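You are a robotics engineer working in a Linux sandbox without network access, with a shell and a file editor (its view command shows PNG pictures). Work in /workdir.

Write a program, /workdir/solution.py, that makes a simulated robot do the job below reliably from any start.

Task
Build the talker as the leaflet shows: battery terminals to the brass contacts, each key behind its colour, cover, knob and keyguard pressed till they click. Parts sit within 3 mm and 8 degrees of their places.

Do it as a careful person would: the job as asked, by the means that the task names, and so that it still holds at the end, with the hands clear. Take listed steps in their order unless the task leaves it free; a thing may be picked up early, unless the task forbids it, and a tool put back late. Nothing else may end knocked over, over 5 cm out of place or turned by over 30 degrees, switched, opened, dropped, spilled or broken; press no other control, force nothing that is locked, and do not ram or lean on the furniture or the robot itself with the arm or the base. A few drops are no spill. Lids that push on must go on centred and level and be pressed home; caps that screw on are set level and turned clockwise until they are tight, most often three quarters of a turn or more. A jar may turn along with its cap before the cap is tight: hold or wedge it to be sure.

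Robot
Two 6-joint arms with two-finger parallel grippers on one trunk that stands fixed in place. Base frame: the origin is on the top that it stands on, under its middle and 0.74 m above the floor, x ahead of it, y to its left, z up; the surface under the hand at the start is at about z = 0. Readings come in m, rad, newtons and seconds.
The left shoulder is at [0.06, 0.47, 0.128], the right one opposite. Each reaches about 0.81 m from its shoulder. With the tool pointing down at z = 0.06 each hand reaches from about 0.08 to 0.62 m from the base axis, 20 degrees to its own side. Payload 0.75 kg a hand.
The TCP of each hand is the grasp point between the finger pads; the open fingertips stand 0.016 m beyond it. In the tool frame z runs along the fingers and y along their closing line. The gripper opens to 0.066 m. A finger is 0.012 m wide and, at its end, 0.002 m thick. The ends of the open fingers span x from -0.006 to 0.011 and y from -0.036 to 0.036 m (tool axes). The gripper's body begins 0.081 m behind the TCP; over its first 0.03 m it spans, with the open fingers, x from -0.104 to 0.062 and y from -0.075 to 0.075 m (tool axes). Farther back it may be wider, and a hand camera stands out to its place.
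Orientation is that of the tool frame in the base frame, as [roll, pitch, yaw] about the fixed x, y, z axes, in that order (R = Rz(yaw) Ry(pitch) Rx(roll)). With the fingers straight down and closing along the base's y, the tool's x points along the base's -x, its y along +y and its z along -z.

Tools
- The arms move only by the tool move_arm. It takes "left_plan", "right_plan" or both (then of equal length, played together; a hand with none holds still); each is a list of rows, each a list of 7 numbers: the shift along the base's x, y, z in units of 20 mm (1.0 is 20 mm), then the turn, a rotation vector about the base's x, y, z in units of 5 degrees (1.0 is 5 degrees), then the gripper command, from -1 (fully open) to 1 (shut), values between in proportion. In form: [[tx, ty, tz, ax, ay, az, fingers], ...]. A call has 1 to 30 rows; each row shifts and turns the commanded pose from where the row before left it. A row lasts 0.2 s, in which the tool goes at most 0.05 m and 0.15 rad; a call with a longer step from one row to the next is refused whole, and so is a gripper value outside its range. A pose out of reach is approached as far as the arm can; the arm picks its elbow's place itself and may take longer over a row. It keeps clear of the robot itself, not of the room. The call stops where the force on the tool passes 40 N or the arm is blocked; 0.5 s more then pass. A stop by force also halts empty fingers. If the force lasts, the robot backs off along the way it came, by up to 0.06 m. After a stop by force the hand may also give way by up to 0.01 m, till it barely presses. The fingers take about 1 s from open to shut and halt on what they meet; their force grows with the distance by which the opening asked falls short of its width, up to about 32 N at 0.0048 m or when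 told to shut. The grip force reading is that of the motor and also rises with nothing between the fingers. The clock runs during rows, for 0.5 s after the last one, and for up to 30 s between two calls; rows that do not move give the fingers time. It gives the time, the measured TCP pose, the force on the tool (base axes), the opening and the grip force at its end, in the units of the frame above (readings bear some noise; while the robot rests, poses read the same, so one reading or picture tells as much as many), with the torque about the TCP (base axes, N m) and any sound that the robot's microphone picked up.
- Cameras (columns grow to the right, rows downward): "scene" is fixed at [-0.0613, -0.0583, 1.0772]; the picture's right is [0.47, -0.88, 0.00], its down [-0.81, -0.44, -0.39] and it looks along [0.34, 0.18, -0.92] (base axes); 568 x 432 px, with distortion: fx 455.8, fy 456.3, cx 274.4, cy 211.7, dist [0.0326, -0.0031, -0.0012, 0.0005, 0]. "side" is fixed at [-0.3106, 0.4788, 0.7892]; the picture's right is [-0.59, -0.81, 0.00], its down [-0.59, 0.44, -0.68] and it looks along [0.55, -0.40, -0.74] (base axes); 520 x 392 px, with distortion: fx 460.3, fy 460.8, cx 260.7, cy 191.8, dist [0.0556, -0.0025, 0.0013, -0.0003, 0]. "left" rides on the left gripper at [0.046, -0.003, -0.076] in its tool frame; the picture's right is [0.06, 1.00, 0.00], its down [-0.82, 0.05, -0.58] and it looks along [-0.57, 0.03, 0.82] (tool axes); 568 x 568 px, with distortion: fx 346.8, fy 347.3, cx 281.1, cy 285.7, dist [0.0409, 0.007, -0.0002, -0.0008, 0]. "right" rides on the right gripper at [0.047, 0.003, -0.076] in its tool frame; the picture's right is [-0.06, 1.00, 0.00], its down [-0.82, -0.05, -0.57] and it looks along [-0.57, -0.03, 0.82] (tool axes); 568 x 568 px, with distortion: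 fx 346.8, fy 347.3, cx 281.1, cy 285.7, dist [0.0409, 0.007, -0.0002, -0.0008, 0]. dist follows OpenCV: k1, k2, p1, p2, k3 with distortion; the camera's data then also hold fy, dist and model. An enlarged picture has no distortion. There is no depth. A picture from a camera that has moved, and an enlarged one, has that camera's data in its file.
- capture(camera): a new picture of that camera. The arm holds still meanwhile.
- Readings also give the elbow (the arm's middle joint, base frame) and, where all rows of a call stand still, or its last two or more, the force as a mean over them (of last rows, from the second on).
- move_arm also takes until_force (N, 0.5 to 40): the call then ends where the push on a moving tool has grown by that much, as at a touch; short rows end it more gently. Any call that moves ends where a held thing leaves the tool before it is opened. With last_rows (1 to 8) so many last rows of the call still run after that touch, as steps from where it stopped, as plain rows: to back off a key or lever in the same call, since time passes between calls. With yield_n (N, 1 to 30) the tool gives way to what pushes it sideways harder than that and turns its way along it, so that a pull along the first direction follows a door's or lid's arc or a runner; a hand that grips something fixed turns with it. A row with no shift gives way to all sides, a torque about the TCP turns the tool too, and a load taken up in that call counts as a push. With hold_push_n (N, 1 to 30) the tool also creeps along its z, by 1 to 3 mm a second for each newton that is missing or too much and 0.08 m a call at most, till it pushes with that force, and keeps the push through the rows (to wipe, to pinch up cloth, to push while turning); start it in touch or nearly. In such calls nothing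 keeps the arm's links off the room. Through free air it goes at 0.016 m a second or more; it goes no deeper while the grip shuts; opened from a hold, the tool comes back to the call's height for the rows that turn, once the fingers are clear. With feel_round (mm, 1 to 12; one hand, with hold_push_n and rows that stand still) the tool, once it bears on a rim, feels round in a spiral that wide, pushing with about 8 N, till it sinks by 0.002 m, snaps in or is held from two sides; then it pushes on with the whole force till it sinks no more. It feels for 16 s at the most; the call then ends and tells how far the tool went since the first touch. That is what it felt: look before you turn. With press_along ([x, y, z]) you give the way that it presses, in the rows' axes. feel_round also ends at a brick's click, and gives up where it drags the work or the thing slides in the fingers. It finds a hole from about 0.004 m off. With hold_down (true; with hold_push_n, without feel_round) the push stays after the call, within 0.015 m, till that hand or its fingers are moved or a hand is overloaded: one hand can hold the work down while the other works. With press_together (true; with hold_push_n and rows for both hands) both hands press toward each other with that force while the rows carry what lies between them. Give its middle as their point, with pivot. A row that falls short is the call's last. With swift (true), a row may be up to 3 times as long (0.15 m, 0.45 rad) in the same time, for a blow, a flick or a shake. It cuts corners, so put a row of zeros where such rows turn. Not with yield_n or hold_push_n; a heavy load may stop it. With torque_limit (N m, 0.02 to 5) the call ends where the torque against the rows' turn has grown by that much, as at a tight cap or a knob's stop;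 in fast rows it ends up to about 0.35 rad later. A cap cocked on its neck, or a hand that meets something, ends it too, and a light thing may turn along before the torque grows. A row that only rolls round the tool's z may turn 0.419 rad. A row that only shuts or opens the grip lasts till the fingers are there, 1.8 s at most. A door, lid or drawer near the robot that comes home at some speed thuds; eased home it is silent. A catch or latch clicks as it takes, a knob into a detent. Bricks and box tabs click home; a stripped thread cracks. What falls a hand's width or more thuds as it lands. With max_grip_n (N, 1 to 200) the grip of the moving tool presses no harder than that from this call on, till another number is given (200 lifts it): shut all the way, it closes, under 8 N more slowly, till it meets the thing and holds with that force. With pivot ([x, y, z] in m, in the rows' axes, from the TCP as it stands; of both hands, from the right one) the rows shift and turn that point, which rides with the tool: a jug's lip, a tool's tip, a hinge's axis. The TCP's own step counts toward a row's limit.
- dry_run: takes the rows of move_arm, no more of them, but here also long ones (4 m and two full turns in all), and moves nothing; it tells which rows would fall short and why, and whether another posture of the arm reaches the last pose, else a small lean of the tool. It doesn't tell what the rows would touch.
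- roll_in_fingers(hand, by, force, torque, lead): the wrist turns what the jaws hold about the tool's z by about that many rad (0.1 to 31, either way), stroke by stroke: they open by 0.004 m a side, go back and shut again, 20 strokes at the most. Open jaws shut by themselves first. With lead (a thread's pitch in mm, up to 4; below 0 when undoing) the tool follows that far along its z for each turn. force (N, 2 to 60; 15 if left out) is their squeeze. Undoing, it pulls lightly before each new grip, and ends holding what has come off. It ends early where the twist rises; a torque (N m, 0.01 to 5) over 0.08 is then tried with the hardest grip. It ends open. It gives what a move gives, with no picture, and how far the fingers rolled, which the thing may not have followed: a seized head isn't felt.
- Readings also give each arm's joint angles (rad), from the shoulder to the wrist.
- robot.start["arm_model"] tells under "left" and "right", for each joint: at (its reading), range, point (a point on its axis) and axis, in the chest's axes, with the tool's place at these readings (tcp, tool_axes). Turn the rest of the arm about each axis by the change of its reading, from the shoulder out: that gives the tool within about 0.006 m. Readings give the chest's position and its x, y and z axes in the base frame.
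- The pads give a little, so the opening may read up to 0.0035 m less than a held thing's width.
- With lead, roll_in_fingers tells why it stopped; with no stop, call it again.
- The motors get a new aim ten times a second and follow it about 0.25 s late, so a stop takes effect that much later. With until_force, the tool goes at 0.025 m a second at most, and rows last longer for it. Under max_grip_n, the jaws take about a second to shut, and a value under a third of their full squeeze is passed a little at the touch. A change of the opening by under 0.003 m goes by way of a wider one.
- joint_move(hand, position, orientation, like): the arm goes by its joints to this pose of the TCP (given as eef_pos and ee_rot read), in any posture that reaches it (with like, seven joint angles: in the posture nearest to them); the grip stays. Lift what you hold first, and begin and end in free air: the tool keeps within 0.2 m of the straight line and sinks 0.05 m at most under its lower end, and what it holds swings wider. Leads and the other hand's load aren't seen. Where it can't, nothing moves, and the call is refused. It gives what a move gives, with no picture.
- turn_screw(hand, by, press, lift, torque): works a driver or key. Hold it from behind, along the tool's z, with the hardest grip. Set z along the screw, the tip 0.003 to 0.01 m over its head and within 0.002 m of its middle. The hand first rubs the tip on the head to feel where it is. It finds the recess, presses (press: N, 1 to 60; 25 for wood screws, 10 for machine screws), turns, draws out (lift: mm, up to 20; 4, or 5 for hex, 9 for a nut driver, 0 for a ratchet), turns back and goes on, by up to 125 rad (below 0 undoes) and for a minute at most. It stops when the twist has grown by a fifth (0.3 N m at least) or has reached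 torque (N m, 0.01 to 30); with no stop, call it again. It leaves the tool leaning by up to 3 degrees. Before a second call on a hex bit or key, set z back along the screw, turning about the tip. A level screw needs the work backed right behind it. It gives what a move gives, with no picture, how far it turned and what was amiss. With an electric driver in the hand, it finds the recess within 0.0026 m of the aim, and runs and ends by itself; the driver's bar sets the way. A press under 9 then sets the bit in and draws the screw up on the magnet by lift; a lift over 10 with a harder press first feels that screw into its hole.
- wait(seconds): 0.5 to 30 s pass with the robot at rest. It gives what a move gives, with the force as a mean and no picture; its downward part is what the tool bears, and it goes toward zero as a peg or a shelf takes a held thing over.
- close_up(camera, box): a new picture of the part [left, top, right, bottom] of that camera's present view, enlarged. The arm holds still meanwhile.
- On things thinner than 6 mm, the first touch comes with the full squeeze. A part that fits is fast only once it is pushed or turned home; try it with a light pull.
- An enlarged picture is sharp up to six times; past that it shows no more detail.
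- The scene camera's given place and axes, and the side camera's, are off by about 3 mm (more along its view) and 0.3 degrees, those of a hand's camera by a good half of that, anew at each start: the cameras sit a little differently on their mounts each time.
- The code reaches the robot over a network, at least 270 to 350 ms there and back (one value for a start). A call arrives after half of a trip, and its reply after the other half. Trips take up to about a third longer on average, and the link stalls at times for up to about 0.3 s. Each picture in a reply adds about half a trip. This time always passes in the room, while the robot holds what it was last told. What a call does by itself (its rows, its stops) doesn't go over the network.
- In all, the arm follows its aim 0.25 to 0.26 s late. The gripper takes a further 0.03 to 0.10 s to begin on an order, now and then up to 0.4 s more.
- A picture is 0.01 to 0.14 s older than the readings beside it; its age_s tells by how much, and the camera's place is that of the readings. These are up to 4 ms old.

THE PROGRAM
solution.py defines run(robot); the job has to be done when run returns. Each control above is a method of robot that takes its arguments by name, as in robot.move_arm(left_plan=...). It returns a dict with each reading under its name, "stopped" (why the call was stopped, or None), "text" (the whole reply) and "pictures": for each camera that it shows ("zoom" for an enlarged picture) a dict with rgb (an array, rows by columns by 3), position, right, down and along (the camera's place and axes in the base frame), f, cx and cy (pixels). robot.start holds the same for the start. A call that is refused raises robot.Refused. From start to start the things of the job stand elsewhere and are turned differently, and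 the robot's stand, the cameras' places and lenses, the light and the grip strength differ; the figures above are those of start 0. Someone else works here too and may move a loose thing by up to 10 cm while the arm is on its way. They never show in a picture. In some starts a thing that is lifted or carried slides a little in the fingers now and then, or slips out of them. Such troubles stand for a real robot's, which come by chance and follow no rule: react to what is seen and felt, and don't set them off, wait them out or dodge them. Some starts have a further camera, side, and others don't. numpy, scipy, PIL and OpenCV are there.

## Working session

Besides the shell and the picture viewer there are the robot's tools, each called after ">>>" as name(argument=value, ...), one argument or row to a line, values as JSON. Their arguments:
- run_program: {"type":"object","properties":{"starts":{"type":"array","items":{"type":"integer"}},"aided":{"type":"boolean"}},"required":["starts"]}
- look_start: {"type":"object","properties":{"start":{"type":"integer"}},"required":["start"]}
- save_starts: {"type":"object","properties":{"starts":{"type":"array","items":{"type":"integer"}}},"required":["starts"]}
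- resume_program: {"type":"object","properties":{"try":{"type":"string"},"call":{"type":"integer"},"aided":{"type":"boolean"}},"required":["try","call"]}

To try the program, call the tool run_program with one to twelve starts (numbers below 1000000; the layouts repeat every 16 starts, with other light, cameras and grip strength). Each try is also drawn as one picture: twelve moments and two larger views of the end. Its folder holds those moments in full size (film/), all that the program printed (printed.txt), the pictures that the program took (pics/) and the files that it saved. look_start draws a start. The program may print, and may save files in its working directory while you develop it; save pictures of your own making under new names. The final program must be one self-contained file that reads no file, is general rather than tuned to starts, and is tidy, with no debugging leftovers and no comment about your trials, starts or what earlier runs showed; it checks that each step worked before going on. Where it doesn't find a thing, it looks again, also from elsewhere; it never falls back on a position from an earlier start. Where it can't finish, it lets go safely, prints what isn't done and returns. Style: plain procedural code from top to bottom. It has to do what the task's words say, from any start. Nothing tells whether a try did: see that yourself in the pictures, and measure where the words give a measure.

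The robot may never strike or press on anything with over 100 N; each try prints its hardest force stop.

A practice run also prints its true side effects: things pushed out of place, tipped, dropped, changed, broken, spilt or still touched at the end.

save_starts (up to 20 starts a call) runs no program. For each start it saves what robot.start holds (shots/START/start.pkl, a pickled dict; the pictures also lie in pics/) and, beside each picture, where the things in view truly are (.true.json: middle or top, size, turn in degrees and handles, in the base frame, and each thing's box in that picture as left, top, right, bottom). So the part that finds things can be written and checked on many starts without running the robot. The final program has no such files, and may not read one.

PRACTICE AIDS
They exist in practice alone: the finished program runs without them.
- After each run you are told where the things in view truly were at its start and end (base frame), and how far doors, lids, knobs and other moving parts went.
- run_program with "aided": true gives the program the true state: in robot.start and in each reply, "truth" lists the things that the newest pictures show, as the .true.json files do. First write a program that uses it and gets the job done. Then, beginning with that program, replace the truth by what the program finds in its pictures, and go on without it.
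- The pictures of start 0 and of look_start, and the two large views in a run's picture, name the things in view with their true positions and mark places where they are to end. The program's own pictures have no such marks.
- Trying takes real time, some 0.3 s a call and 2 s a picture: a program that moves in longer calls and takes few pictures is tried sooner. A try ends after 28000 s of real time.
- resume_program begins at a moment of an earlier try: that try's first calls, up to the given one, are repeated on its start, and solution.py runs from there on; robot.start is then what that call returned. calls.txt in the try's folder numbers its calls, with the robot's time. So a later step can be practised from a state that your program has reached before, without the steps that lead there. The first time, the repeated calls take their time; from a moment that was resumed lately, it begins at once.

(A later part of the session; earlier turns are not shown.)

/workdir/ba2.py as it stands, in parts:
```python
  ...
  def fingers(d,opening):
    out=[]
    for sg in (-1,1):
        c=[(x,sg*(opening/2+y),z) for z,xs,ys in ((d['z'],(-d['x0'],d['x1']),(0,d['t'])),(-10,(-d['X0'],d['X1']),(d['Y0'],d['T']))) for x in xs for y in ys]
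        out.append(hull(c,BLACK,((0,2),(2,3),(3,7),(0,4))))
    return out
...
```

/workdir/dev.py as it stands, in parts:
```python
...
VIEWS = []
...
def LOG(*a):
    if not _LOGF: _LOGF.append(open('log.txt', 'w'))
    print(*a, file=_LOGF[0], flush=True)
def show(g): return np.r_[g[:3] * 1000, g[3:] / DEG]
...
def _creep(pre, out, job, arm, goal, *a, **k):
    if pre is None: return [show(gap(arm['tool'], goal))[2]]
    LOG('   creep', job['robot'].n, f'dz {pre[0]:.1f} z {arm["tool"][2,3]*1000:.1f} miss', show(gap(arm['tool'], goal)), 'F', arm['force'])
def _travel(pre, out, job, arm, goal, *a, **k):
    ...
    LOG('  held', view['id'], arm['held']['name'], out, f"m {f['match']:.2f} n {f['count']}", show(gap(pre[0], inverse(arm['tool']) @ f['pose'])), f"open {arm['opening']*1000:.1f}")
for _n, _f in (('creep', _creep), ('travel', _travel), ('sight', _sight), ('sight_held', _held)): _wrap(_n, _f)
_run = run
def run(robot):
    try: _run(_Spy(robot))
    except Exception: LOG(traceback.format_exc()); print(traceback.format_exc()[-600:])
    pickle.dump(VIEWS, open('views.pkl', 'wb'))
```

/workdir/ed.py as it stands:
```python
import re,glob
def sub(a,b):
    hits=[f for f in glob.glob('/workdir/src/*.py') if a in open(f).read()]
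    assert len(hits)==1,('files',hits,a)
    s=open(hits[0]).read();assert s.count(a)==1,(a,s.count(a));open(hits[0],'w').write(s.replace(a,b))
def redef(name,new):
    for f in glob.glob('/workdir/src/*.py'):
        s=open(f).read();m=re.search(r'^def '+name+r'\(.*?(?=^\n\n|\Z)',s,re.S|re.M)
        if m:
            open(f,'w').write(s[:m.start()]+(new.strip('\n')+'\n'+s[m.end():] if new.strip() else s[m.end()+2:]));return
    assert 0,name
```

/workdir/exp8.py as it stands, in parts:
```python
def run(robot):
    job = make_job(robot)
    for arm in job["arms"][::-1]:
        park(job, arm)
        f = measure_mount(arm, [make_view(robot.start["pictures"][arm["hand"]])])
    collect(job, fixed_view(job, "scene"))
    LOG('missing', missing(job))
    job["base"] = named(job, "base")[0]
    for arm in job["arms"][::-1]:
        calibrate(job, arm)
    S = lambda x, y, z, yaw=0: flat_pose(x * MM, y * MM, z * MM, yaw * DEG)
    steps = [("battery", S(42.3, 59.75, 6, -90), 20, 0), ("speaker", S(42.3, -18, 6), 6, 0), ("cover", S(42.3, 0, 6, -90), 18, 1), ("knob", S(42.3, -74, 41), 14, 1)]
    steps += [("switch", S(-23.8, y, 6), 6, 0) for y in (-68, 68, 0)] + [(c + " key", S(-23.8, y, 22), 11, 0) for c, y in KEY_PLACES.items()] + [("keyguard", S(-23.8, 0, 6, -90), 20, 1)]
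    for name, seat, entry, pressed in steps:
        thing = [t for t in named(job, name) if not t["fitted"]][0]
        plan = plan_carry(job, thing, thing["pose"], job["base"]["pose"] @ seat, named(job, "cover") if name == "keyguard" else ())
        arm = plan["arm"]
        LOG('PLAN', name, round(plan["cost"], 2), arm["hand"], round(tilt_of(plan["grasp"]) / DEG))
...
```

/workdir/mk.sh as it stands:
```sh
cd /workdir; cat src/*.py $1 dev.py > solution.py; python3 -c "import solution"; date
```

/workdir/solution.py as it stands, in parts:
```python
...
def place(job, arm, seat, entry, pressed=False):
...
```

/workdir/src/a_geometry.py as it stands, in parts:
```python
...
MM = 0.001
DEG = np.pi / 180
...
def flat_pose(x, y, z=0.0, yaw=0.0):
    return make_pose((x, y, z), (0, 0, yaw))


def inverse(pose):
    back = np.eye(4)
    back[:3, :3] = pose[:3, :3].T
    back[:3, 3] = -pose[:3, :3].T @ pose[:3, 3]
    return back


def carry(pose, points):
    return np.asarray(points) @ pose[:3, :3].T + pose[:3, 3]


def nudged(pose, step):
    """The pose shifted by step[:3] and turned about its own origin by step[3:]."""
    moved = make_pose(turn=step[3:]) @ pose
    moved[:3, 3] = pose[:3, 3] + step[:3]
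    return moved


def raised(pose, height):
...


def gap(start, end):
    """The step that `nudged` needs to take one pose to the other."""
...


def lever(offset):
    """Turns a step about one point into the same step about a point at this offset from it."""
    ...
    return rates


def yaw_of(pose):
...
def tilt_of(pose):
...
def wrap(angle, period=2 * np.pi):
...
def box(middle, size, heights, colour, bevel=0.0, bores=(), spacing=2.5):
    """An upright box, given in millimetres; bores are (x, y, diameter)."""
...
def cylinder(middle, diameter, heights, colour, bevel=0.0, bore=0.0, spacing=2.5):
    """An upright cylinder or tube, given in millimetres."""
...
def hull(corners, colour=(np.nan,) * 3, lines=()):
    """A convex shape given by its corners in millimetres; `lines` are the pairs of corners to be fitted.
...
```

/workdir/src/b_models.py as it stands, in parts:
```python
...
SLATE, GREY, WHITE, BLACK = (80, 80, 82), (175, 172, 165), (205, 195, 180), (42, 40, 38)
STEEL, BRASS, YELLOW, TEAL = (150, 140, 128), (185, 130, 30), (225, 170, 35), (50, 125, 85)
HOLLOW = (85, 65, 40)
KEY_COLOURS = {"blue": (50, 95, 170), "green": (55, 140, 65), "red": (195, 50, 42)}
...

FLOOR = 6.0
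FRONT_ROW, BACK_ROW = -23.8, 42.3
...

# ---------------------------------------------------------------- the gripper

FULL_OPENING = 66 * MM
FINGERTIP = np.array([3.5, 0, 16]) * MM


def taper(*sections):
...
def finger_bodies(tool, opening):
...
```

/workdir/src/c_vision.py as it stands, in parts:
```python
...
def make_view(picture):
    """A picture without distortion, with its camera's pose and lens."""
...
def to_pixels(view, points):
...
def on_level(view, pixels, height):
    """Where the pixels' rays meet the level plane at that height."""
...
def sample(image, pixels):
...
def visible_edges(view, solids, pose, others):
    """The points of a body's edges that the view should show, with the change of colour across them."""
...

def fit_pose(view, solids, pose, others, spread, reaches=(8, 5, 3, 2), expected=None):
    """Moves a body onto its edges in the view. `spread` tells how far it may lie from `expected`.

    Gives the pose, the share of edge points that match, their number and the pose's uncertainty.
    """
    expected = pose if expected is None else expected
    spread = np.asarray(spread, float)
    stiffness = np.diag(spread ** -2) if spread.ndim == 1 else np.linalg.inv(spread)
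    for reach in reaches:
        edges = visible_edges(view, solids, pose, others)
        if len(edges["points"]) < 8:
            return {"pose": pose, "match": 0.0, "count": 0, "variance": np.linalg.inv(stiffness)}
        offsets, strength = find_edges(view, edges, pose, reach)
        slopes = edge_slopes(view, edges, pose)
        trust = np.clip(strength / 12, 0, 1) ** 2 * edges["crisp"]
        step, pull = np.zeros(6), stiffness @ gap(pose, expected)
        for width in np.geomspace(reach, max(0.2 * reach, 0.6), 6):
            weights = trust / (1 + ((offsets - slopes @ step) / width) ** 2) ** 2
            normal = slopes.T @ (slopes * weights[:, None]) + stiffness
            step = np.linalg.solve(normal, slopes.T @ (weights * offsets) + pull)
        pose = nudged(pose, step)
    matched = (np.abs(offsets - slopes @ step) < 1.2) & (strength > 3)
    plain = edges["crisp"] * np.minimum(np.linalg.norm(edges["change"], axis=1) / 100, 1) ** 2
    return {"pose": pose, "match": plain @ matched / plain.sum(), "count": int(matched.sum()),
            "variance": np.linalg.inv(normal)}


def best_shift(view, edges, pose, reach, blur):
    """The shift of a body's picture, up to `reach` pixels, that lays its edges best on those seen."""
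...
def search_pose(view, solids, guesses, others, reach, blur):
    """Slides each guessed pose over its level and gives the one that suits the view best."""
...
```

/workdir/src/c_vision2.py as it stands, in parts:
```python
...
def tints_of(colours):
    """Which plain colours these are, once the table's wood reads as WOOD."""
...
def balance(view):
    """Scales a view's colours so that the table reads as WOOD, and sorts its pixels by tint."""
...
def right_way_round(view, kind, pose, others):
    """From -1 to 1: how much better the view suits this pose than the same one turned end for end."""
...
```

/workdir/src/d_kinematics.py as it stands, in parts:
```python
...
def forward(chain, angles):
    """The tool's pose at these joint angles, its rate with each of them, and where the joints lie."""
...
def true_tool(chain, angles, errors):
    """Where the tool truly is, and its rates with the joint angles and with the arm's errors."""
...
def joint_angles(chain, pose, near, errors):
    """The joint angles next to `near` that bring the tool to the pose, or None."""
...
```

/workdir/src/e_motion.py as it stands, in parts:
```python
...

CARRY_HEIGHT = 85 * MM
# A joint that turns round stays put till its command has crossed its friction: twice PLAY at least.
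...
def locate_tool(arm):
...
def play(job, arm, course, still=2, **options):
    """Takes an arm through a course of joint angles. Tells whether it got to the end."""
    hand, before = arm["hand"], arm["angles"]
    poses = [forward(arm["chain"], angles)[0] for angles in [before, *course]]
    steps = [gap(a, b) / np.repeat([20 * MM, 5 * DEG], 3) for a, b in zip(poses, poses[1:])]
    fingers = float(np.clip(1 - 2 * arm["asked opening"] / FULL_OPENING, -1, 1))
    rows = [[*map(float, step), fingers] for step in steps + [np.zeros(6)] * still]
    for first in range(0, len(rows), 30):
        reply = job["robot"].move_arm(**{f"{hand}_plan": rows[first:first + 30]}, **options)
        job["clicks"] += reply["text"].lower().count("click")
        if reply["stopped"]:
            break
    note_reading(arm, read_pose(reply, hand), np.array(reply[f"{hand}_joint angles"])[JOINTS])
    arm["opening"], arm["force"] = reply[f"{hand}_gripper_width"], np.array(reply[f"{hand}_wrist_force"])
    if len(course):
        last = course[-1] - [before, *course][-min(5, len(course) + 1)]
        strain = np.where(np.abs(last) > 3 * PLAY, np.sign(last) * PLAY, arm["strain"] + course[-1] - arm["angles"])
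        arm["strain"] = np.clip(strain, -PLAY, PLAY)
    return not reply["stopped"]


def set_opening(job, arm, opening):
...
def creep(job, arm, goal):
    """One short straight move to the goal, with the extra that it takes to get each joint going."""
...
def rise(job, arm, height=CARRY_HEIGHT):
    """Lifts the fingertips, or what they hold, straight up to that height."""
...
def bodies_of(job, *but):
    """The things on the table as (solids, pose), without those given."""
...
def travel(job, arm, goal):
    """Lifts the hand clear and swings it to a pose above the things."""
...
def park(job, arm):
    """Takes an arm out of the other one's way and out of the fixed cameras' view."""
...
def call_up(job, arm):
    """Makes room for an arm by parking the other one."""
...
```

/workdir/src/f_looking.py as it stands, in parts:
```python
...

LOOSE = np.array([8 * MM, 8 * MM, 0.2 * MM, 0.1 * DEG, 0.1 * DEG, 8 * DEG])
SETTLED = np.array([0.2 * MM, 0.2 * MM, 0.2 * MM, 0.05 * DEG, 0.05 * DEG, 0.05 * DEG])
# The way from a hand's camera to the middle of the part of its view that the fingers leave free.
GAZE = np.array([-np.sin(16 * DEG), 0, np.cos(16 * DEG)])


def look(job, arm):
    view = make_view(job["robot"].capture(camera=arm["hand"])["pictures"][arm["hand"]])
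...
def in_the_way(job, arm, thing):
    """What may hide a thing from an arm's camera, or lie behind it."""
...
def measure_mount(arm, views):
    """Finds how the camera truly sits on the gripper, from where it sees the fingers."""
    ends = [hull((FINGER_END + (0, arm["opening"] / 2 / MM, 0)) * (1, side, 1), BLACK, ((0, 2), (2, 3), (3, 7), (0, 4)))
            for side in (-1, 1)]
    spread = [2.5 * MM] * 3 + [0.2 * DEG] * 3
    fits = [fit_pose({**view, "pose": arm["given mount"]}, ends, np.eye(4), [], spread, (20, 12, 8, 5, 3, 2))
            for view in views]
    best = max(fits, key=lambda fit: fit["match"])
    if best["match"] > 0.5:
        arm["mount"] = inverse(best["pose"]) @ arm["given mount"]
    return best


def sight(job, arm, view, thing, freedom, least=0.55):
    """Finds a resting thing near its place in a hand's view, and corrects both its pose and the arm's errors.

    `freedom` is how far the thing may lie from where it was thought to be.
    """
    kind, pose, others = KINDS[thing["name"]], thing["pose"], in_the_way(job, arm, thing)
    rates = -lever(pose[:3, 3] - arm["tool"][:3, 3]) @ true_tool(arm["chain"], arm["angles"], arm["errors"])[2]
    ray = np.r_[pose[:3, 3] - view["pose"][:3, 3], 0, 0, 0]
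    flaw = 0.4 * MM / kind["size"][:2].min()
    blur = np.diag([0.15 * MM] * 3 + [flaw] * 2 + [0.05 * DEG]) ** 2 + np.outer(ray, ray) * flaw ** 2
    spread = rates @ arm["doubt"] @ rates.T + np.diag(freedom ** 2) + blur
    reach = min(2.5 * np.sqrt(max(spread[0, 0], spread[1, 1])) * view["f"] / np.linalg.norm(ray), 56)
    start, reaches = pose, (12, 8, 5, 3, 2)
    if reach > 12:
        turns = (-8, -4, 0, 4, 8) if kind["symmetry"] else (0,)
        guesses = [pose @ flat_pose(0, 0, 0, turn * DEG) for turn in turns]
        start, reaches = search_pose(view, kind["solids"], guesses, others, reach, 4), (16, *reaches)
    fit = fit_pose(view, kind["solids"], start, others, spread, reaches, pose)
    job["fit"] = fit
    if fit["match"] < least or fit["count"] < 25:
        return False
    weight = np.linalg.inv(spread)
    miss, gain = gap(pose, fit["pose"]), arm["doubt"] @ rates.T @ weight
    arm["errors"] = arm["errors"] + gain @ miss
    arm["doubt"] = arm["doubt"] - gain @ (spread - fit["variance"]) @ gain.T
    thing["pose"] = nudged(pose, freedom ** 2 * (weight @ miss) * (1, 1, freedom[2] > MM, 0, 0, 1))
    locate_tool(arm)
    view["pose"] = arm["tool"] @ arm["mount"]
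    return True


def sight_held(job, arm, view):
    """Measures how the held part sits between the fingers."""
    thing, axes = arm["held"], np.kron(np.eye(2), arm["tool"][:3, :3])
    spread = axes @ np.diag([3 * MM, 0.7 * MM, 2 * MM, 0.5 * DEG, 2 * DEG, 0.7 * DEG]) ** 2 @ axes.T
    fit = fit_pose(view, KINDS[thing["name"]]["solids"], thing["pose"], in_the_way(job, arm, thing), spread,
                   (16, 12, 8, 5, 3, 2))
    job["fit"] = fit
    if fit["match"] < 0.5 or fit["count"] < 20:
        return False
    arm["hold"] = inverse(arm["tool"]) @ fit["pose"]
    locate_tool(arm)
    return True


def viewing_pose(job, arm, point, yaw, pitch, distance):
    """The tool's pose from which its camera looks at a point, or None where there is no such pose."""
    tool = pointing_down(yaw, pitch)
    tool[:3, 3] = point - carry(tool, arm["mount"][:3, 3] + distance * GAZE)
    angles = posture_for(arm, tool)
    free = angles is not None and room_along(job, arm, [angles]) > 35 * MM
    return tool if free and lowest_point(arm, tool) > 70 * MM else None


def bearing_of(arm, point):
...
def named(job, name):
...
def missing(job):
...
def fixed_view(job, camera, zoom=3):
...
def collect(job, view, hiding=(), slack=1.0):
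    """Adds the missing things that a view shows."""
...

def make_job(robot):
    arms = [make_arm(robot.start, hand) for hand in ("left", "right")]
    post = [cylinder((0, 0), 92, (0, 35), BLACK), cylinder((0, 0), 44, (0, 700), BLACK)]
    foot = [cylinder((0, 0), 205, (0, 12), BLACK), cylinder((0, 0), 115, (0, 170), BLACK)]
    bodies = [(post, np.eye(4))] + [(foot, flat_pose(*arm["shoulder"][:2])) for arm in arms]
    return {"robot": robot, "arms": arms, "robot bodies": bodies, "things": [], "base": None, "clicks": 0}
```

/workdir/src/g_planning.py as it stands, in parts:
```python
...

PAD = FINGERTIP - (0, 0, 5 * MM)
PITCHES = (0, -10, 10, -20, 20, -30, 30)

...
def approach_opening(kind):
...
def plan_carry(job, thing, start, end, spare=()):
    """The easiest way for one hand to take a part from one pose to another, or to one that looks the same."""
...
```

```bash
cd /workdir && python3 - <<'E'
from ed import *
import re
s=open('src/b_models.py').read()
a=s.index('FLOOR = 6.0');b=s.index('# ---------------------------------------------------------------- the gripper')
s=s[:a]+'''FLOOR = 10.0
FRONT_ROW, BACK_ROW, LABEL_ROW = -23.9, 42.15, -63.8
KEY_PLACES = (68.0, 0.0, -68.0)
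BATTERY_Y, SPEAKER_Y, SHAFT_Y = 58.0, -18.0, -74.0


def frame(x, y, size, top):
    walls = []
    for sign in (-1, 1):
        walls.append(box((x + sign * (size[0] - 2.9) / 2, y), (2.9, size[1]), (FLOOR, top), GREY, 1.1))
        walls.append(box((x, y + sign * (size[1] - 2.9) / 2), (size[0], 2.9), (FLOOR, top), GREY, 1.1))
    return walls


def base_solids(labels):
    solids = [box((0, 0), (149.5, 223.5), (2.5, FLOOR), SLATE, 2.7, spacing=4)]
    for label, y in zip(labels, KEY_PLACES):
        solids.append(box((LABEL_ROW, y), (15.7, 57.0), (10.9, 11.0), KEY_COLOURS[label]))
        solids += frame(FRONT_ROW, y, (28.8, 28.8), 16.7)
    solids += frame(BACK_ROW, BATTERY_Y, (24.8, 55.7), 18.4)
    solids.append(box((BACK_ROW, 30.7), (13.2, 3.5), (18, 34.1), BRASS, 0.8))
    solids.append(cylinder((BACK_ROW, SPEAKER_Y), 47.4, (FLOOR, 16.2), GREY, 1.0, 41.0))
    for diameter, heights in ((16, (FLOOR, 21.9)), (9, (21.9, 40.4)), (6, (40.4, 54.6))):
        solids.append(cylinder((BACK_ROW, SHAFT_Y), diameter, heights, STEEL, 0.5))
    return solids + [box((x, y), (50.6, 6.0), (8, 17.0), GREY, 1.5)
                     for x in (FRONT_ROW, BACK_ROW) for y in (-101.6, 101.6)]


def battery_solids():
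    solids = [box((0, 0), (45.0, 17.5), (0, 26.5), TEAL, 1.0, spacing=1.5)]
    solids += [box((16.0, y), (11.0, 0.1), (1.5, 25.0), WHITE, spacing=6) for y in (-8.8, 8.8)]
    return solids + [box((24.2, 0), (3.4, 7.0), (z - 3.5, z + 3.5), STEEL, 1.5) for z in (6.9, 19.6)]


def make_kind(solids, size, tint, symmetry, width=0.0, tips=0.0, entry=0.0, snaps=False, roughness=1):
    """`symmetry` is the turn that leaves a thing looking the same, in degrees; 0 for a round one.

    The fingers take a part across `width` with their `tips` that far above its underside.
    It may first touch its seat at the height `entry` above it. `roughness` widens the fit's tolerance.
    """
    return {"solids": solids, "size": np.array(size) * MM, "tint": tint, "symmetry": symmetry * DEG,
            "width": width * MM, "tips": tips * MM, "entry": entry * MM, "snaps": snaps, "roughness": roughness}


LEAFLET = [(x, y, z) for x in (-210, 210) for y, z in ((-30, 0), (29, 105), (120, 262), (162, 0))]
KINDS = {
    "base": make_kind(base_solids(KEY_COLOURS), (150, 224, 10), "slate", 360),
    "leaflet": make_kind([hull(LEAFLET, WHITE, ((0, 4), (0, 1), (4, 5)))], (420, 60, 0), "white", 360, roughness=2),
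    "battery": make_kind(battery_solids(), (45, 17.5, 26.5), "green", 360, 17.5, 12, 21),
    "speaker": make_kind([cylinder((0, 0), 40.1, (0, 19), STEEL, 0.3, spacing=3),
                          cylinder((0, 0), 37.2, (19, 19.1), BLACK, spacing=1.2)],
                         (40, 40, 20), "black", 0, 40, 8.5, 6.5),
    "cover": make_kind([box((0, 0), (216, 58.1), (0, 34), WHITE, 0.3),
                        cylinder((73.8, 0), 9.6, (34, 34.1), BLACK, spacing=1)],
                       (216, 58, 34), "white", 360, 58, 16, 14, snaps=True),
    "knob": make_kind([cylinder((0, 0), 21.0, (0, 9), BLACK, 0.3, spacing=1),
                       cylinder((0, 0), 22.3, (9, 19), BLACK, 0.3, spacing=0.7)],
                      (22, 22, 19), "black", 0, 22.5, 6, 11, snaps=True, roughness=2.5),
    "switch": make_kind([box((0, 0), (21.8, 21.8), (0, 16), BLACK, 0.85, spacing=1.2),
                         cylinder((0, 0), 9.1, (16, 25.4), YELLOW, 0.85, spacing=0.8)],
                        (22, 22, 16), "black", 90, 22, 8, 7),
    "keyguard": make_kind([box((0, 0), (216, 58.1), (0, 28), WHITE, 0.3)] +
                          [cylinder((x, 0), 42.1, (28, 28.1), HOLLOW) for x in KEY_PLACES],
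                          (216, 58, 28), "white", 180, 58, 18, 19, snaps=True),
}
KINDS.update({f"{name} key": make_kind([cylinder((0, 0), 46.3, (0, 1.5), colour, 0.3, spacing=1.5),
                                        cylinder((0, 0), 40.1, (0.5, 24.4), colour, 3.0, spacing=1.5)],
                                       (43, 43, 25), name, 0, 39.6, 10, 9) for name, colour in KEY_COLOURS.items()})


'''+s[b:]
open('src/b_models.py','w').write(s)

sub('for width in np.geomspace(reach, max(0.2 * reach, 0.6), 6):','for width in np.geomspace(reach, max(0.2 * reach, 0.3 * reaches[-1]), 6):')
sub('(np.abs(offsets - slopes @ step) < 1.2)','(np.abs(offsets - slopes @ step) < 0.6 * reaches[-1])')
sub('''def fit_pose(view, solids, pose, others, spread, reaches=(8, 5, 3, 2), expected=None):''','''def narrowing(widest, roughness=1):
    """How many pixels off the edges are sought, round by round."""
    return [max(reach, 2 * roughness) for reach in (20, 16, 12, 8, 5, 3, 2) if reach <= widest]


def fit_pose(view, solids, pose, others, spread, reaches, expected=None):''')
sub('spread, (20, 12, 8, 5, 3, 2))\n            for view','spread, narrowing(20))\n            for view')
sub('''        job["clicks"] += reply["text"].lower().count("click")
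''','''        heard = " ".join(line for line in reply["text"].splitlines() if line.startswith("heard"))
        job["clicks"] += heard.count("snap") + heard.count("click") - heard.count("pop")
''')
sub('CARRY_HEIGHT = 85 * MM','CARRY_HEIGHT = 88 * MM')
redef('come_to','''
def come_to(job, arm, goal, within, calls=6):
    """Eases the tool down onto a pose in free air, till it is that near to it sideways."""
    for _ in range(calls):
        miss = gap(goal, arm["tool"])
        aside = np.linalg.norm(miss[:2]) > within or np.linalg.norm(miss[3:]) > 0.3 * DEG + 8 * within
        if not aside and abs(miss[2]) < 1.5 * MM + within:
            return
        height = 0.13 * miss[2] if miss[2] > 12 * MM else np.clip(miss[2] - MM, -1.5 * MM, MM)
        if not creep(job, arm, raised(goal, height)):
            return
''')
redef('sight','''
def sight(job, arm, view, thing, freedom, least=0.55):
    """Finds a resting thing near its place in a hand's view, and corrects both its pose and the arm's errors.

    `freedom` is how far the thing may lie from where it was thought to be.
    """
    kind, pose, others = KINDS[thing["name"]], thing["pose"], in_the_way(job, arm, thing)
    rates = -lever(pose[:3, 3] - arm["tool"][:3, 3]) @ true_tool(arm["chain"], arm["angles"], arm["errors"])[2]
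    ray = np.r_[pose[:3, 3] - view["pose"][:3, 3], 0, 0, 0]
    flaw = 0.4 * MM / kind["size"][:2].min()
    blur = np.diag([0.15 * MM] * 3 + [flaw] * 2 + [0.05 * DEG]) ** 2 + np.outer(ray, ray) * flaw ** 2
    spread = rates @ arm["doubt"] @ rates.T + np.diag(freedom ** 2) + blur
    reach = min(2.5 * np.sqrt(max(spread[0, 0], spread[1, 1])) * view["f"] / np.linalg.norm(ray), 56)
    start = pose
    if reach > 14:
        turns = np.arange(-2, 3) * min(freedom[5] / 2 + 2 * DEG, 5 * DEG) if kind["symmetry"] else (0,)
        start = search_pose(view, kind["solids"], [pose @ flat_pose(0, 0, 0, turn) for turn in turns], others, reach, 4)
    fit = fit_pose(view, kind["solids"], start, others, spread, narrowing(16, kind["roughness"]), pose)
    job["fit"] = fit
    if fit["match"] < least or fit["count"] < 25:
        return False
    weight = np.linalg.inv(spread)
    miss, gain = gap(pose, fit["pose"]), arm["doubt"] @ rates.T @ weight
    arm["errors"] = arm["errors"] + gain @ miss
    arm["doubt"] = arm["doubt"] - gain @ (spread - fit["variance"]) @ gain.T
    move_thing(job, thing, nudged(pose, np.where(freedom > SETTLED, freedom ** 2, 0) * (weight @ miss)))
    locate_tool(arm)
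    view["pose"] = arm["tool"] @ arm["mount"]
    return True
''')
sub('def sight(job','''def move_thing(job, thing, pose):
    """Notes a thing's new pose; the base takes along what is fitted to it."""
    for part in job["things"]:
        if thing is job["base"] and part["fitted"]:
            part["pose"] = pose @ inverse(thing["pose"]) @ part["pose"]
    thing["pose"] = pose


def sight(job''')
sub('LOOSE = np.array([8 * MM, 8 * MM, 0.2 * MM, 0.1 * DEG, 0.1 * DEG, 8 * DEG])','LOOSE = np.array([8 * MM, 8 * MM, 0.2 * MM, 0.05 * DEG, 0.05 * DEG, 8 * DEG])\nSEATED = np.array([1.5 * MM, 1.5 * MM, 1.5 * MM, DEG, DEG, 3 * DEG])')
redef('sight_held','''
def sight_held(job, arm, view):
    """Measures how the held part sits between the fingers. Tells whether it could be made out."""
    thing, axes = arm["held"], np.kron(np.eye(2), arm["tool"][:3, :3])
    kind, others, best = KINDS[thing["name"]], in_the_way(job, arm, thing), {"match": 0.0}
    axes = lever(thing["pose"][:3, 3] - carry(arm["tool"], PAD)) @ axes
    for slide, widest in ((MM, 5), (3 * MM, 12), (6 * MM, 20)):
        spread = axes @ np.diag([slide, 0.6 * MM, slide, 0.4 * DEG, 12 * slide, 0.7 * DEG]) ** 2 @ axes.T
        start = thing["pose"]
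        if slide > 5 * MM:
            start = search_pose(view, kind["solids"], [raised(start, -drop * MM) for drop in (0, 4, 8)], others, 40, 3)
        fit = fit_pose(view, kind["solids"], start, others, spread, narrowing(widest, kind["roughness"]), thing["pose"])
        if fit["match"] > best["match"] + 0.08 and fit["count"] >= 20:
            best = fit
        if best["match"] > 0.88:
            break
    job["fit"] = best if best["match"] else fit
    if best["match"] > 0.5:
        arm["hold"] = inverse(arm["tool"]) @ best["pose"]
        locate_tool(arm)
    return best["match"] > 0.5
''')
sub('PAD = FINGERTIP - (0, 0, 5 * MM)\n','')
sub('FINGERTIP = np.array([3.5, 0, 16]) * MM\n','FINGERTIP = np.array([3.5, 0, 16]) * MM\nPAD = np.array([3.5, 0, 11]) * MM\n')
redef('calibrate','''
def views_of(job, arm, point, stations):
    """Takes the arm to each station that it can reach, and yields the view of the point from there.

    A station is the turn from the arm's own bearing and the pitch, both in degrees, and the distance.
    """
    for turn, pitch, distance in stations:
        pose = viewing_pose(job, arm, point, bearing_of(arm, point) + turn * DEG, pitch * DEG, distance)
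        if pose is not None:
            call_up(job, arm)
            if not arm["held"]:
                arm["asked opening"] = FULL_OPENING
            travel(job, arm, pose)
            yield look(job, arm)


def sight_base(job, arm, view):
    """Finds the base in a hand's view, also after it has been pushed a little."""
    return sight(job, arm, view, job["base"], SETTLED, 0.6) or sight(job, arm, view, job["base"], LOOSE, 0.65)


def refind_base(job, arm):
    """Looks from farther off for a base that is no longer where it was."""
    base = job["base"]
    for view in views_of(job, arm, base["pose"][:3, 3], FAR_STATIONS):
        last, options = base["pose"], []
        for turn in np.arange(-40, 41, 5) * DEG:
            move_thing(job, base, last @ flat_pose(0, 0, 0, turn))
            edges = visible_edges(view, KINDS["base"]["solids"], base["pose"], bodies_of(job, base))
            score, shift = best_shift(view, edges, base["pose"], 140, 4)
            moved = on_level(view, to_pixels(view, last[:3, 3]) + shift, 0.0)
            options.append((score, flat_pose(*moved, yaw_of(base["pose"]))))
        for _, pose in sorted(options, key=lambda option: -option[0])[:3]:
            move_thing(job, base, pose)
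            if sight(job, arm, view, base, LOOSE, 0.4) and sight(job, arm, view, base, LOOSE, 0.65):
                return
        move_thing(job, base, last)
    raise RuntimeError("the base cannot be made out")


def calibrate(job, arm):
    """Learns how an arm differs from its readings by looking at the base in several postures."""
    stations = ((0, -18, 0.3), (0, -40, 0.38), (-55, -10, 0.24), (55, -10, 0.24), (-25, -25, 0.3), (25, -25, 0.3))
    seen = 0
    for view in views_of(job, arm, job["base"]["pose"][:3, 3], stations):
        if not sight_base(job, arm, view):
            refind_base(job, arm)
            continue
        job["labels"] = job["labels"] or read_labels(job, view)
        seen += 1
        if seen == 4:
            return
    if not seen:
        raise RuntimeError(f"the {arm['hand']} hand's camera does not make out the base")


def read_labels(job, view):
    """The colours of the labels in front of the three keys' places, if the view shows all three."""
    balance(view)
    labels = []
    for y in KEY_PLACES:
        spots = [(LABEL_ROW + dx, y + dy, FLOOR) for dx in (-6, 0, 6) for dy in range(-24, 25, 4)]
        tints = tints_of(sample(view["colours"], to_pixels(view, carry(job["base"]["pose"], np.array([spots]) * MM))))
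        labels += [name for name in KEY_COLOURS if tints[name].mean() > 0.3]
    if sorted(labels) != sorted(KEY_COLOURS):
        return None
    KINDS["base"]["solids"] = base_solids(labels)
    return labels
''')
sub('''GAZE = np.array([-np.sin(16 * DEG), 0, np.cos(16 * DEG)])
''','''GAZE = np.array([-np.sin(16 * DEG), 0, np.cos(16 * DEG)])
FAR_STATIONS = ((0, -8, 0.33), (0, -28, 0.36), (70, -12, 0.3), (-70, -12, 0.3), (0, 30, 0.3))
NEAR_STATIONS = ((0, -20, 0.2), (60, -15, 0.2), (-60, -15, 0.2), (0, -35, 0.23), (130, -15, 0.2), (-130, -15, 0.2))
''')
sub('"base": None, "clicks": 0}','"base": None, "labels": None,\n            "clicks": 0}')
sub('def make_job(robot):','''def nearest_arm(job, point):
    return min(job["arms"], key=lambda arm: np.linalg.norm(arm["shoulder"][:2] - point[:2]))


def search_from_hand(job, arm, point, stations):
    for view in views_of(job, arm, point, stations):
        slack = 1.5 if arm["errors"].any() else 10.0
        collect(job, view, finger_bodies(arm["tool"], arm["opening"]), slack)
        return


def search_table(job, needed):
    """Looks till the needed things are found: with the fixed cameras, then all over the table with the hands'."""
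    for camera in ("scene", "side"):
        if set(needed) & set(missing(job)) and camera in job["robot"].start["pictures"]:
            for arm in job["arms"]:
                park(job, arm)
            collect(job, fixed_view(job, camera))
    for side in (1, -1):
        for x, y in ((0.32, 0.06), (0.12, 0.12), (0.14, 0.28), (0.3, 0.42), (0.5, 0.4), (0.38, 0.24), (0.52, 0.14)):
            if set(needed) & set(missing(job)):
                point = np.array([x, side * y, 0])
                search_from_hand(job, nearest_arm(job, point), point, FAR_STATIONS)
    lacking = sorted(set(needed) & set(missing(job)))
    if lacking:
        raise RuntimeError("not found: " + ", ".join(lacking))


def refind(job, arm, thing):
    """Forgets where a part was thought to be and looks for it, first around that place."""
    job["things"] = [other for other in job["things"] if other is not thing]
    search_from_hand(job, arm, thing["pose"][:3, 3] * (1, 1, 0), FAR_STATIONS)
    search_table(job, [thing["name"]])


def make_job(robot):''')
E
cat > src/h_steps.py <<'E'
# ---------------------------------------------------------------- taking, seating and pressing

def check_terminals(job, thing):
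    """Looks at the battery from its side to learn which end its terminals are at. Tells whether it is there."""
    point = thing["pose"][:3, 3]
    arm = nearest_arm(job, point)
    turn = wrap(yaw_of(thing["pose"]) + np.pi / 2 - bearing_of(arm, point), np.pi) / DEG
    stations = [(turn + aside, pitch, 0.2) for aside in (0, 35, -35, 180) for pitch in (-22, -8)]
    for view in views_of(job, arm, point, stations):
        if not sight(job, arm, view, thing, LOOSE, 0.4):
            return False
        sense = right_way_round(view, KINDS["battery"], thing["pose"], in_the_way(job, arm, thing))
        if abs(sense) > 0.3:
            thing["pose"] = thing["pose"] @ flat_pose(0, 0, 0, np.pi if sense < 0 else 0)
            return True
    return thing["sense"] > 0.3


def holds(arm):
    return arm["held"] is not None and arm["opening"] > 0.6 * KINDS[arm["held"]["name"]]["width"]


def let_go(job, arm, opening, overshoot=0.0):
    """Opens the fingers, takes back a command that bears down, and lifts the hand clear."""
    arm["held"], arm["asked opening"] = None, min(opening, FULL_OPENING)
    eased = arm["angles"] + np.linalg.pinv(forward(arm["chain"], arm["angles"])[1])[:, 2] * 0.5 * overshoot
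    play(job, arm, [eased], still=3)
    rise(job, arm)


def pick(job, arm, thing, grasp):
    """Takes a part up. Tells whether the hand holds it."""
    kind = KINDS[thing["name"]]
    call_up(job, arm)
    arm["asked opening"] = FULL_OPENING
    travel(job, arm, raised(thing["pose"] @ grasp, CARRY_HEIGHT - kind["tips"]))
    if not sight(job, arm, look(job, arm), thing, LOOSE):
        return False
    arm["asked opening"] = approach_opening(kind)
    come_to(job, arm, raised(thing["pose"] @ grasp, 24 * MM), 4 * MM)
    if not sight(job, arm, look(job, arm), thing, LOOSE / 2):
        return False
    come_to(job, arm, thing["pose"] @ grasp, 1.3 * MM)
    set_opening(job, arm, 0.0)
    if abs(arm["opening"] + 1.2 * MM - kind["width"]) > 3.2 * MM:
        let_go(job, arm, max(arm["opening"], kind["width"]) + 12 * MM)
        return False
    arm["held"], arm["hold"] = thing, inverse(arm["tool"]) @ thing["pose"]
    arm["hold"][1, 3] = 0
    rise(job, arm)
    if holds(arm):
        sight_held(job, arm, look(job, arm))
    return holds(arm)


def lower_in(job, arm, goal, till_click):
    """Lowers the load along the upright line through the goal, till it is there, clicks or is stuck.

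    Gives how far above the goal the tool has stopped, and how far the command has run on beyond it.
    """
    clicks, overshoot, height = job["clicks"], 0.0, gap(goal, arm["tool"])[2]
    for _ in range(12):
        step = 4 * MM if overshoot > 2 * MM else np.clip(height + 1.5 * MM, 3 * MM, 9 * MM)
        if not creep(job, arm, raised(goal, height - step)):
            return gap(goal, arm["tool"])[2], 0.0
        sunk, height = height - gap(goal, arm["tool"])[2], gap(goal, arm["tool"])[2]
        overshoot = max(0.0, overshoot + step - sunk - MM)
        pressing = till_click and height < 5 * MM
        if job["clicks"] > clicks or height < (-4 * MM if till_click else MM):
            break
        if overshoot > (20 * MM if pressing else 9 * MM) or arm["force"][2] > (30 if pressing else 16):
            break
    return height, overshoot


def insert(job, arm, seat):
    """Carries the held part to its seat on the base and lowers it in. Tells whether it went in."""
    kind, base, clicks = KINDS[arm["held"]["name"]], job["base"], job["clicks"]
    # Straight above its seat the keyguard would hide the whole base.
    aside = flat_pose(45 * MM if kind is KINDS["keyguard"] else 0, 0, CARRY_HEIGHT - seat[2, 3])
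    for _ in range(3):
        travel(job, arm, base["pose"] @ aside @ seat @ inverse(arm["hold"]))
        if not holds(arm):
            return False
        view = look(job, arm)
        sight_held(job, arm, view)
        if sight_base(job, arm, view):
            break
        refind_base(job, arm)
    if aside[0, 3]:
        come_to(job, arm, raised(base["pose"] @ seat @ inverse(arm["hold"]), aside[2, 3] - 10 * MM), 3 * MM)
    come_to(job, arm, raised(base["pose"] @ seat @ inverse(arm["hold"]), kind["entry"] + 10 * MM), 2.5 * MM)
    for shift in ((0, 0), (0, 0), (1, 0), (-1, 0), (0, 1), (0, -1)):
        if not holds(arm):
            return False
        view = look(job, arm)
        sight_held(job, arm, view)
        sight_base(job, arm, view)
        goal = base["pose"] @ flat_pose(*np.array(shift) * 1.2 * MM) @ seat @ inverse(arm["hold"])
        come_to(job, arm, raised(goal, kind["entry"] + 3.5 * MM), 0.8 * MM)
        height, overshoot = lower_in(job, arm, goal, kind["snaps"])
        LOG('SET', arm["held"]["name"], round(height * 1000, 1), round(overshoot * 1000, 1), job["clicks"] - clicks)
        if job["clicks"] > clicks or height < 3 * MM or not holds(arm):
            let_go(job, arm, kind["width"] + 8 * MM, overshoot)
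            return True
        come_to(job, arm, raised(goal, kind["entry"] + 9 * MM), 2.5 * MM)
    raise RuntimeError(f"the {arm['held']['name']} does not go in")


def is_seated(job, arm, thing, seat):
    """Looks whether a part sits in its place on the base."""
    thing["pose"], thing["fitted"], looks = job["base"]["pose"] @ seat, True, 0
    for view in views_of(job, arm, thing["pose"][:3, 3], NEAR_STATIONS):
        if sight_base(job, arm, view) and sight(job, arm, view, thing, SEATED, 0.5):
            miss = gap(job["base"]["pose"] @ seat, thing["pose"])
            LOG('SEATED', thing["name"], show(miss))
            if np.linalg.norm(miss[:3]) < 2.5 * MM and np.linalg.norm(miss[3:]) < 5 * DEG:
                return True
        thing["pose"], looks = job["base"]["pose"] @ seat, looks + 1
        if looks == 3:
            break
    thing["fitted"] = False
    return False


def fit_part(job, name, seat):
    """Takes a part of that name to its seat and makes sure that it sits there."""
    for _ in range(6):
        search_table(job, [name])
        loose = [thing for thing in named(job, name) if not thing["fitted"]]
        if name == "battery" and not check_terminals(job, loose[0]):
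            refind(job, nearest_arm(job, loose[0]["pose"][:3, 3]), loose[0])
            continue
        spare = named(job, "cover") if name == "keyguard" else ()
        plans = [plan_carry(job, thing, thing["pose"], job["base"]["pose"] @ seat, spare) for thing in loose]
        plan, thing = min(zip(plans, loose), key=lambda option: option[0]["cost"])
        if plan["cost"] == np.inf:
            raise RuntimeError(f"no hand can take the {name} to its place")
        arm, clicks = plan["arm"], job["clicks"]
        LOG('PLAN', name, round(plan["cost"], 2), arm["hand"], 180 - round(tilt_of(plan["grasp"]) / DEG))
        if pick(job, arm, thing, plan["grasp"]) and insert(job, arm, seat @ plan["turn"]):
            if is_seated(job, arm, thing, seat @ plan["turn"]) or True:
                thing["fitted"] = True
                return
        arm["held"] = None
        refind(job, arm, thing)
    raise RuntimeError(f"the {name} could not be fitted")


# ---------------------------------------------------------------- the job

def seat_at(x, y, z=FLOOR, yaw=0):
    return flat_pose(x * MM, y * MM, z * MM, yaw * DEG)


def leaflet_steps(labels):
    """Each part with its pose on the base, in the leaflet's order."""
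    steps = [("battery", seat_at(BACK_ROW, BATTERY_Y + 1.7, yaw=-90)), ("speaker", seat_at(BACK_ROW, SPEAKER_Y)),
             ("cover", seat_at(BACK_ROW, 0, yaw=-90)), ("knob", seat_at(BACK_ROW, SHAFT_Y, 45))]
    steps += [("switch", seat_at(FRONT_ROW, y)) for y in sorted(KEY_PLACES)]
    steps += [(f"{label} key", seat_at(FRONT_ROW, y, 28)) for label, y in zip(labels, KEY_PLACES)]
    return steps + [("keyguard", seat_at(FRONT_ROW, 0, yaw=-90))]


def run(robot):
    job = make_job(robot)
    for arm in sorted(job["arms"], key=lambda arm: -abs(arm["tool"][1, 3])):
        park(job, arm)
        measure_mount(arm, [make_view(robot.start["pictures"][arm["hand"]]), look(job, arm)])
    search_table(job, ["base"])
    job["base"] = named(job, "base")[0]
    for arm in job["arms"][::-1]:
        calibrate(job, arm)
    LOG('labels', job["labels"], missing(job))
    for name, seat in leaflet_steps(job["labels"]):
        fit_part(job, name, seat)
    for arm in job["arms"]:
        park(job, arm)
E
python3 - <<'E'
s=open('/workdir/dev.py').read()
s=s.replace("for _n, _f in (('creep'","""MOVES = []
def _play(pre, out, job, arm, course, *a, **k):
    if pre is None: return [arm['angles'], arm['strain']]
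    MOVES.append(dict(n=job['robot'].n, hand=arm['hand'], before=pre[0], strain=pre[1], course=np.array(course), after=arm['angles'], force=arm['force'], t=_time.time() - _T0, sim=job['robot'].last['time_s']))
for _n, _f in (('play', _play), ('creep'""").replace("pickle.dump(VIEWS, open('views.pkl', 'wb'))","pickle.dump(VIEWS, open('views.pkl', 'wb')); pickle.dump(MOVES, open('moves.pkl', 'wb')); LOG('END', round(_time.time() - _T0))")
s=s.replace("    LOG('   creep'","    MOVES[-1]['goal'] = joint_angles(arm['chain'], goal, arm['angles'], arm['errors'])\n    LOG('   creep'")
open('/workdir/dev.py','w').write(s)
E
bash mk.sh
```

```text
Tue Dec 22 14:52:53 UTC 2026
```

>>> run_program(
  starts=[0,5,1],
  aided=true,
)

```text
start 0: the program ran to its end; ended at 722 s after 339 calls; force stops 0; side effects: none; picture: runs/013_start0/film.png
truly, at the start (base frame, m): block battery middle [0.297, 0.178, 0.013], turned -71.0 degrees; small speaker middle [0.295, 0.305, 0.01], turned 171.0 degrees; key switch middle [0.591, 0.237, 0.013], turned -97.0 degrees; blue key middle [0.157, -0.242, 0.013], turned -92.0 degrees; key switch middle [0.178, -0.052, 0.013], turned 155.0 degrees; green key middle [0.183, -0.341, 0.013], turned -103.0 degrees; key switch middle [0.095, 0.35, 0.013], turned 150.0 degrees; red key middle [0.2, -0.144, 0.013], turned -109.0 degrees; speaker cover middle [0.398, 0.265, 0.017], turned -90.0 degrees; volume knob middle [0.198, 0.336, 0.01], turned 6.0 degrees; keyguard middle [0.364, -0.265, 0.014], turned -92.0 degrees; talker base middle [0.317, 0.02, 0.028], turned -90.0 degrees; leaflet middle [0.583, -0.085, 0.133], turned -79.0 degrees
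truly, at the end (base frame, m): block battery middle [0.358, 0.079, 0.023], turned -90.0 degrees; small speaker middle [0.359, 0.003, 0.02], turned 126.0 degrees; key switch middle [0.292, 0.021, 0.023], turned 90.0 degrees; blue key middle [0.157, -0.242, 0.013], turned -92.0 degrees; key switch middle [0.293, -0.047, 0.023], turned -180.0 degrees; green key middle [0.183, -0.341, 0.013], turned -103.0 degrees; key switch middle [0.095, 0.35, 0.013], turned 150.0 degrees; red key middle [0.2, -0.144, 0.013], turned -109.0 degrees; speaker cover middle [0.358, 0.021, 0.027], turned -90.0 degrees; volume knob middle [0.359, -0.053, 0.054], turned 143.0 degrees; keyguard middle [0.364, -0.265, 0.014], turned -92.0 degrees; talker base middle [0.316, 0.021, 0.028], turned -90.0 degrees
Traceback (most recent call last):
  File "solution.py", line 1482, in run
    try: _run(_Spy(robot))
         ~~~~^^^^^^^^^^^^^
  File "solution.py", line 1421, in run
    fit_part(job, name, seat)
    ~~~~~~~~^^^^^^^^^^^^^^^^^
  File "solution.py", line 1392, in fit_part
    raise RuntimeError(f"the {name} could not be fitted")
RuntimeError: the switch could not be fitted

start 5: the program ran to its end; ended at 193 s after 74 calls; force stops 0; side effects: tk speaker is still touched; picture: runs/013_start5/film.png
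truly, at the start (base frame, m): block battery middle [0.264, 0.19, 0.013], turned -47.0 degrees; small speaker middle [0.462, 0.035, 0.01], turned 91.0 degrees; key switch middle [0.323, 0.318, 0.013], turned -1.0 degrees; blue key middle [0.203, -0.261, 0.013], turned -90.0 degrees; key switch middle [0.473, -0.044, 0.013], turned -46.0 degrees; green key middle [0.233, -0.429, 0.013], turned 107.0 degrees; key switch middle [0.122, 0.229, 0.013], turned 115.0 degrees; red key middle [0.295, -0.222, 0.013], turned -86.0 degrees; speaker cover middle [0.429, 0.254, 0.017], turned -76.0 degrees; volume knob middle [0.267, 0.302, 0.01], turned 36.0 degrees; keyguard middle [0.442, -0.321, 0.014], turned -75.0 degrees; talker base middle [0.317, -0.03, 0.028], turned -90.0 degrees; leaflet middle [0.615, -0.017, 0.133], turned -90.0 degrees
truly, at the end (base frame, m): block battery middle [0.358, 0.029, 0.023], turned -90.0 degrees; small speaker middle [0.462, 0.035, 0.097], turned 91.0 degrees; key switch middle [0.323, 0.318, 0.013], turned -1.0 degrees; blue key middle [0.203, -0.261, 0.013], turned -90.0 degrees; key switch middle [0.473, -0.044, 0.013], turned -46.0 degrees; green key middle [0.233, -0.429, 0.013], turned 107.0 degrees; key switch middle [0.122, 0.229, 0.013], turned 115.0 degrees; red key middle [0.295, -0.222, 0.013], turned -86.0 degrees; speaker cover middle [0.429, 0.254, 0.017], turned -76.0 degrees; volume knob middle [0.267, 0.302, 0.01], turned 36.0 degrees; keyguard middle [0.442, -0.321, 0.014], turned -75.0 degrees; leaflet middle [0.615, -0.017, 0.133], turned -90.0 degrees; talker base middle [0.317, -0.03, 0.028], turned -90.0 degrees
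                                 ~~~~~~^^^^^^^^^^^^^^^^^^^^^^^^^^^^^^^
  File "solution.py", line 1327, in insert
    travel(job, arm, base["pose"] @ aside @ seat @ inverse(arm["hold"]))
    ~~~~~~^^^^^^^^^^^^^^^^^^^^^^^^^^^^^^^^^^^^^^^^^^^^^^^^^^^^^^^^^^^^^^
  File "solution.py", line 1451, in g
    pre = after(None, None, *a, **k); out = f(*a, **k); after(pre or True, out, *a, **k); return out
                                            ~^^^^^^^^^
  File "solution.py", line 890, in travel
    raise RuntimeError(f"the {arm['hand']} hand cannot reach")
RuntimeError: the left hand cannot reach

start 1: the program ran to its end; ended at 755 s after 325 calls; force stops 0; side effects: none; picture: runs/013_start1/film.png
truly, at the start (base frame, m): block battery middle [0.1, 0.12, 0.013], turned -128.0 degrees; small speaker middle [0.107, -0.109, 0.01], turned -98.0 degrees; key switch middle [0.161, 0.213, 0.013], turned -137.0 degrees; blue key middle [0.121, -0.242, 0.013], turned 148.0 degrees; key switch middle [0.419, -0.035, 0.013], turned 55.0 degrees; green key middle [0.192, -0.409, 0.013], turned -68.0 degrees; key switch middle [0.239, 0.22, 0.013], turned -17.0 degrees; red key middle [0.202, -0.212, 0.013], turned -108.0 degrees; speaker cover middle [0.437, 0.247, 0.017], turned -62.0 degrees; volume knob middle [0.293, 0.315, 0.01], turned -167.0 degrees; keyguard middle [0.369, -0.274, 0.014], turned -91.0 degrees; talker base middle [0.267, -0.03, 0.028], turned -90.0 degrees; leaflet middle [0.556, -0.096, 0.133], turned -88.0 degrees
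truly, at the end (base frame, m): block battery middle [0.309, 0.029, 0.023], turned -90.0 degrees; small speaker middle [0.308, -0.048, 0.02], turned -129.0 degrees; key switch middle [0.243, -0.03, 0.023], turned 180.0 degrees; blue key middle [0.242, 0.038, 0.041], turned 116.0 degrees; key switch middle [0.243, -0.098, 0.023], turned 0.0 degrees; green key middle [0.242, -0.03, 0.041], turned -53.0 degrees; key switch middle [0.243, 0.038, 0.023], turned -90.0 degrees; red key middle [0.243, -0.098, 0.041], turned -123.0 degrees; speaker cover middle [0.309, -0.03, 0.027], turned -90.0 degrees; volume knob middle [0.309, -0.104, 0.054], turned -42.0 degrees; keyguard middle [0.243, -0.03, 0.025], turned -90.0 degrees
```

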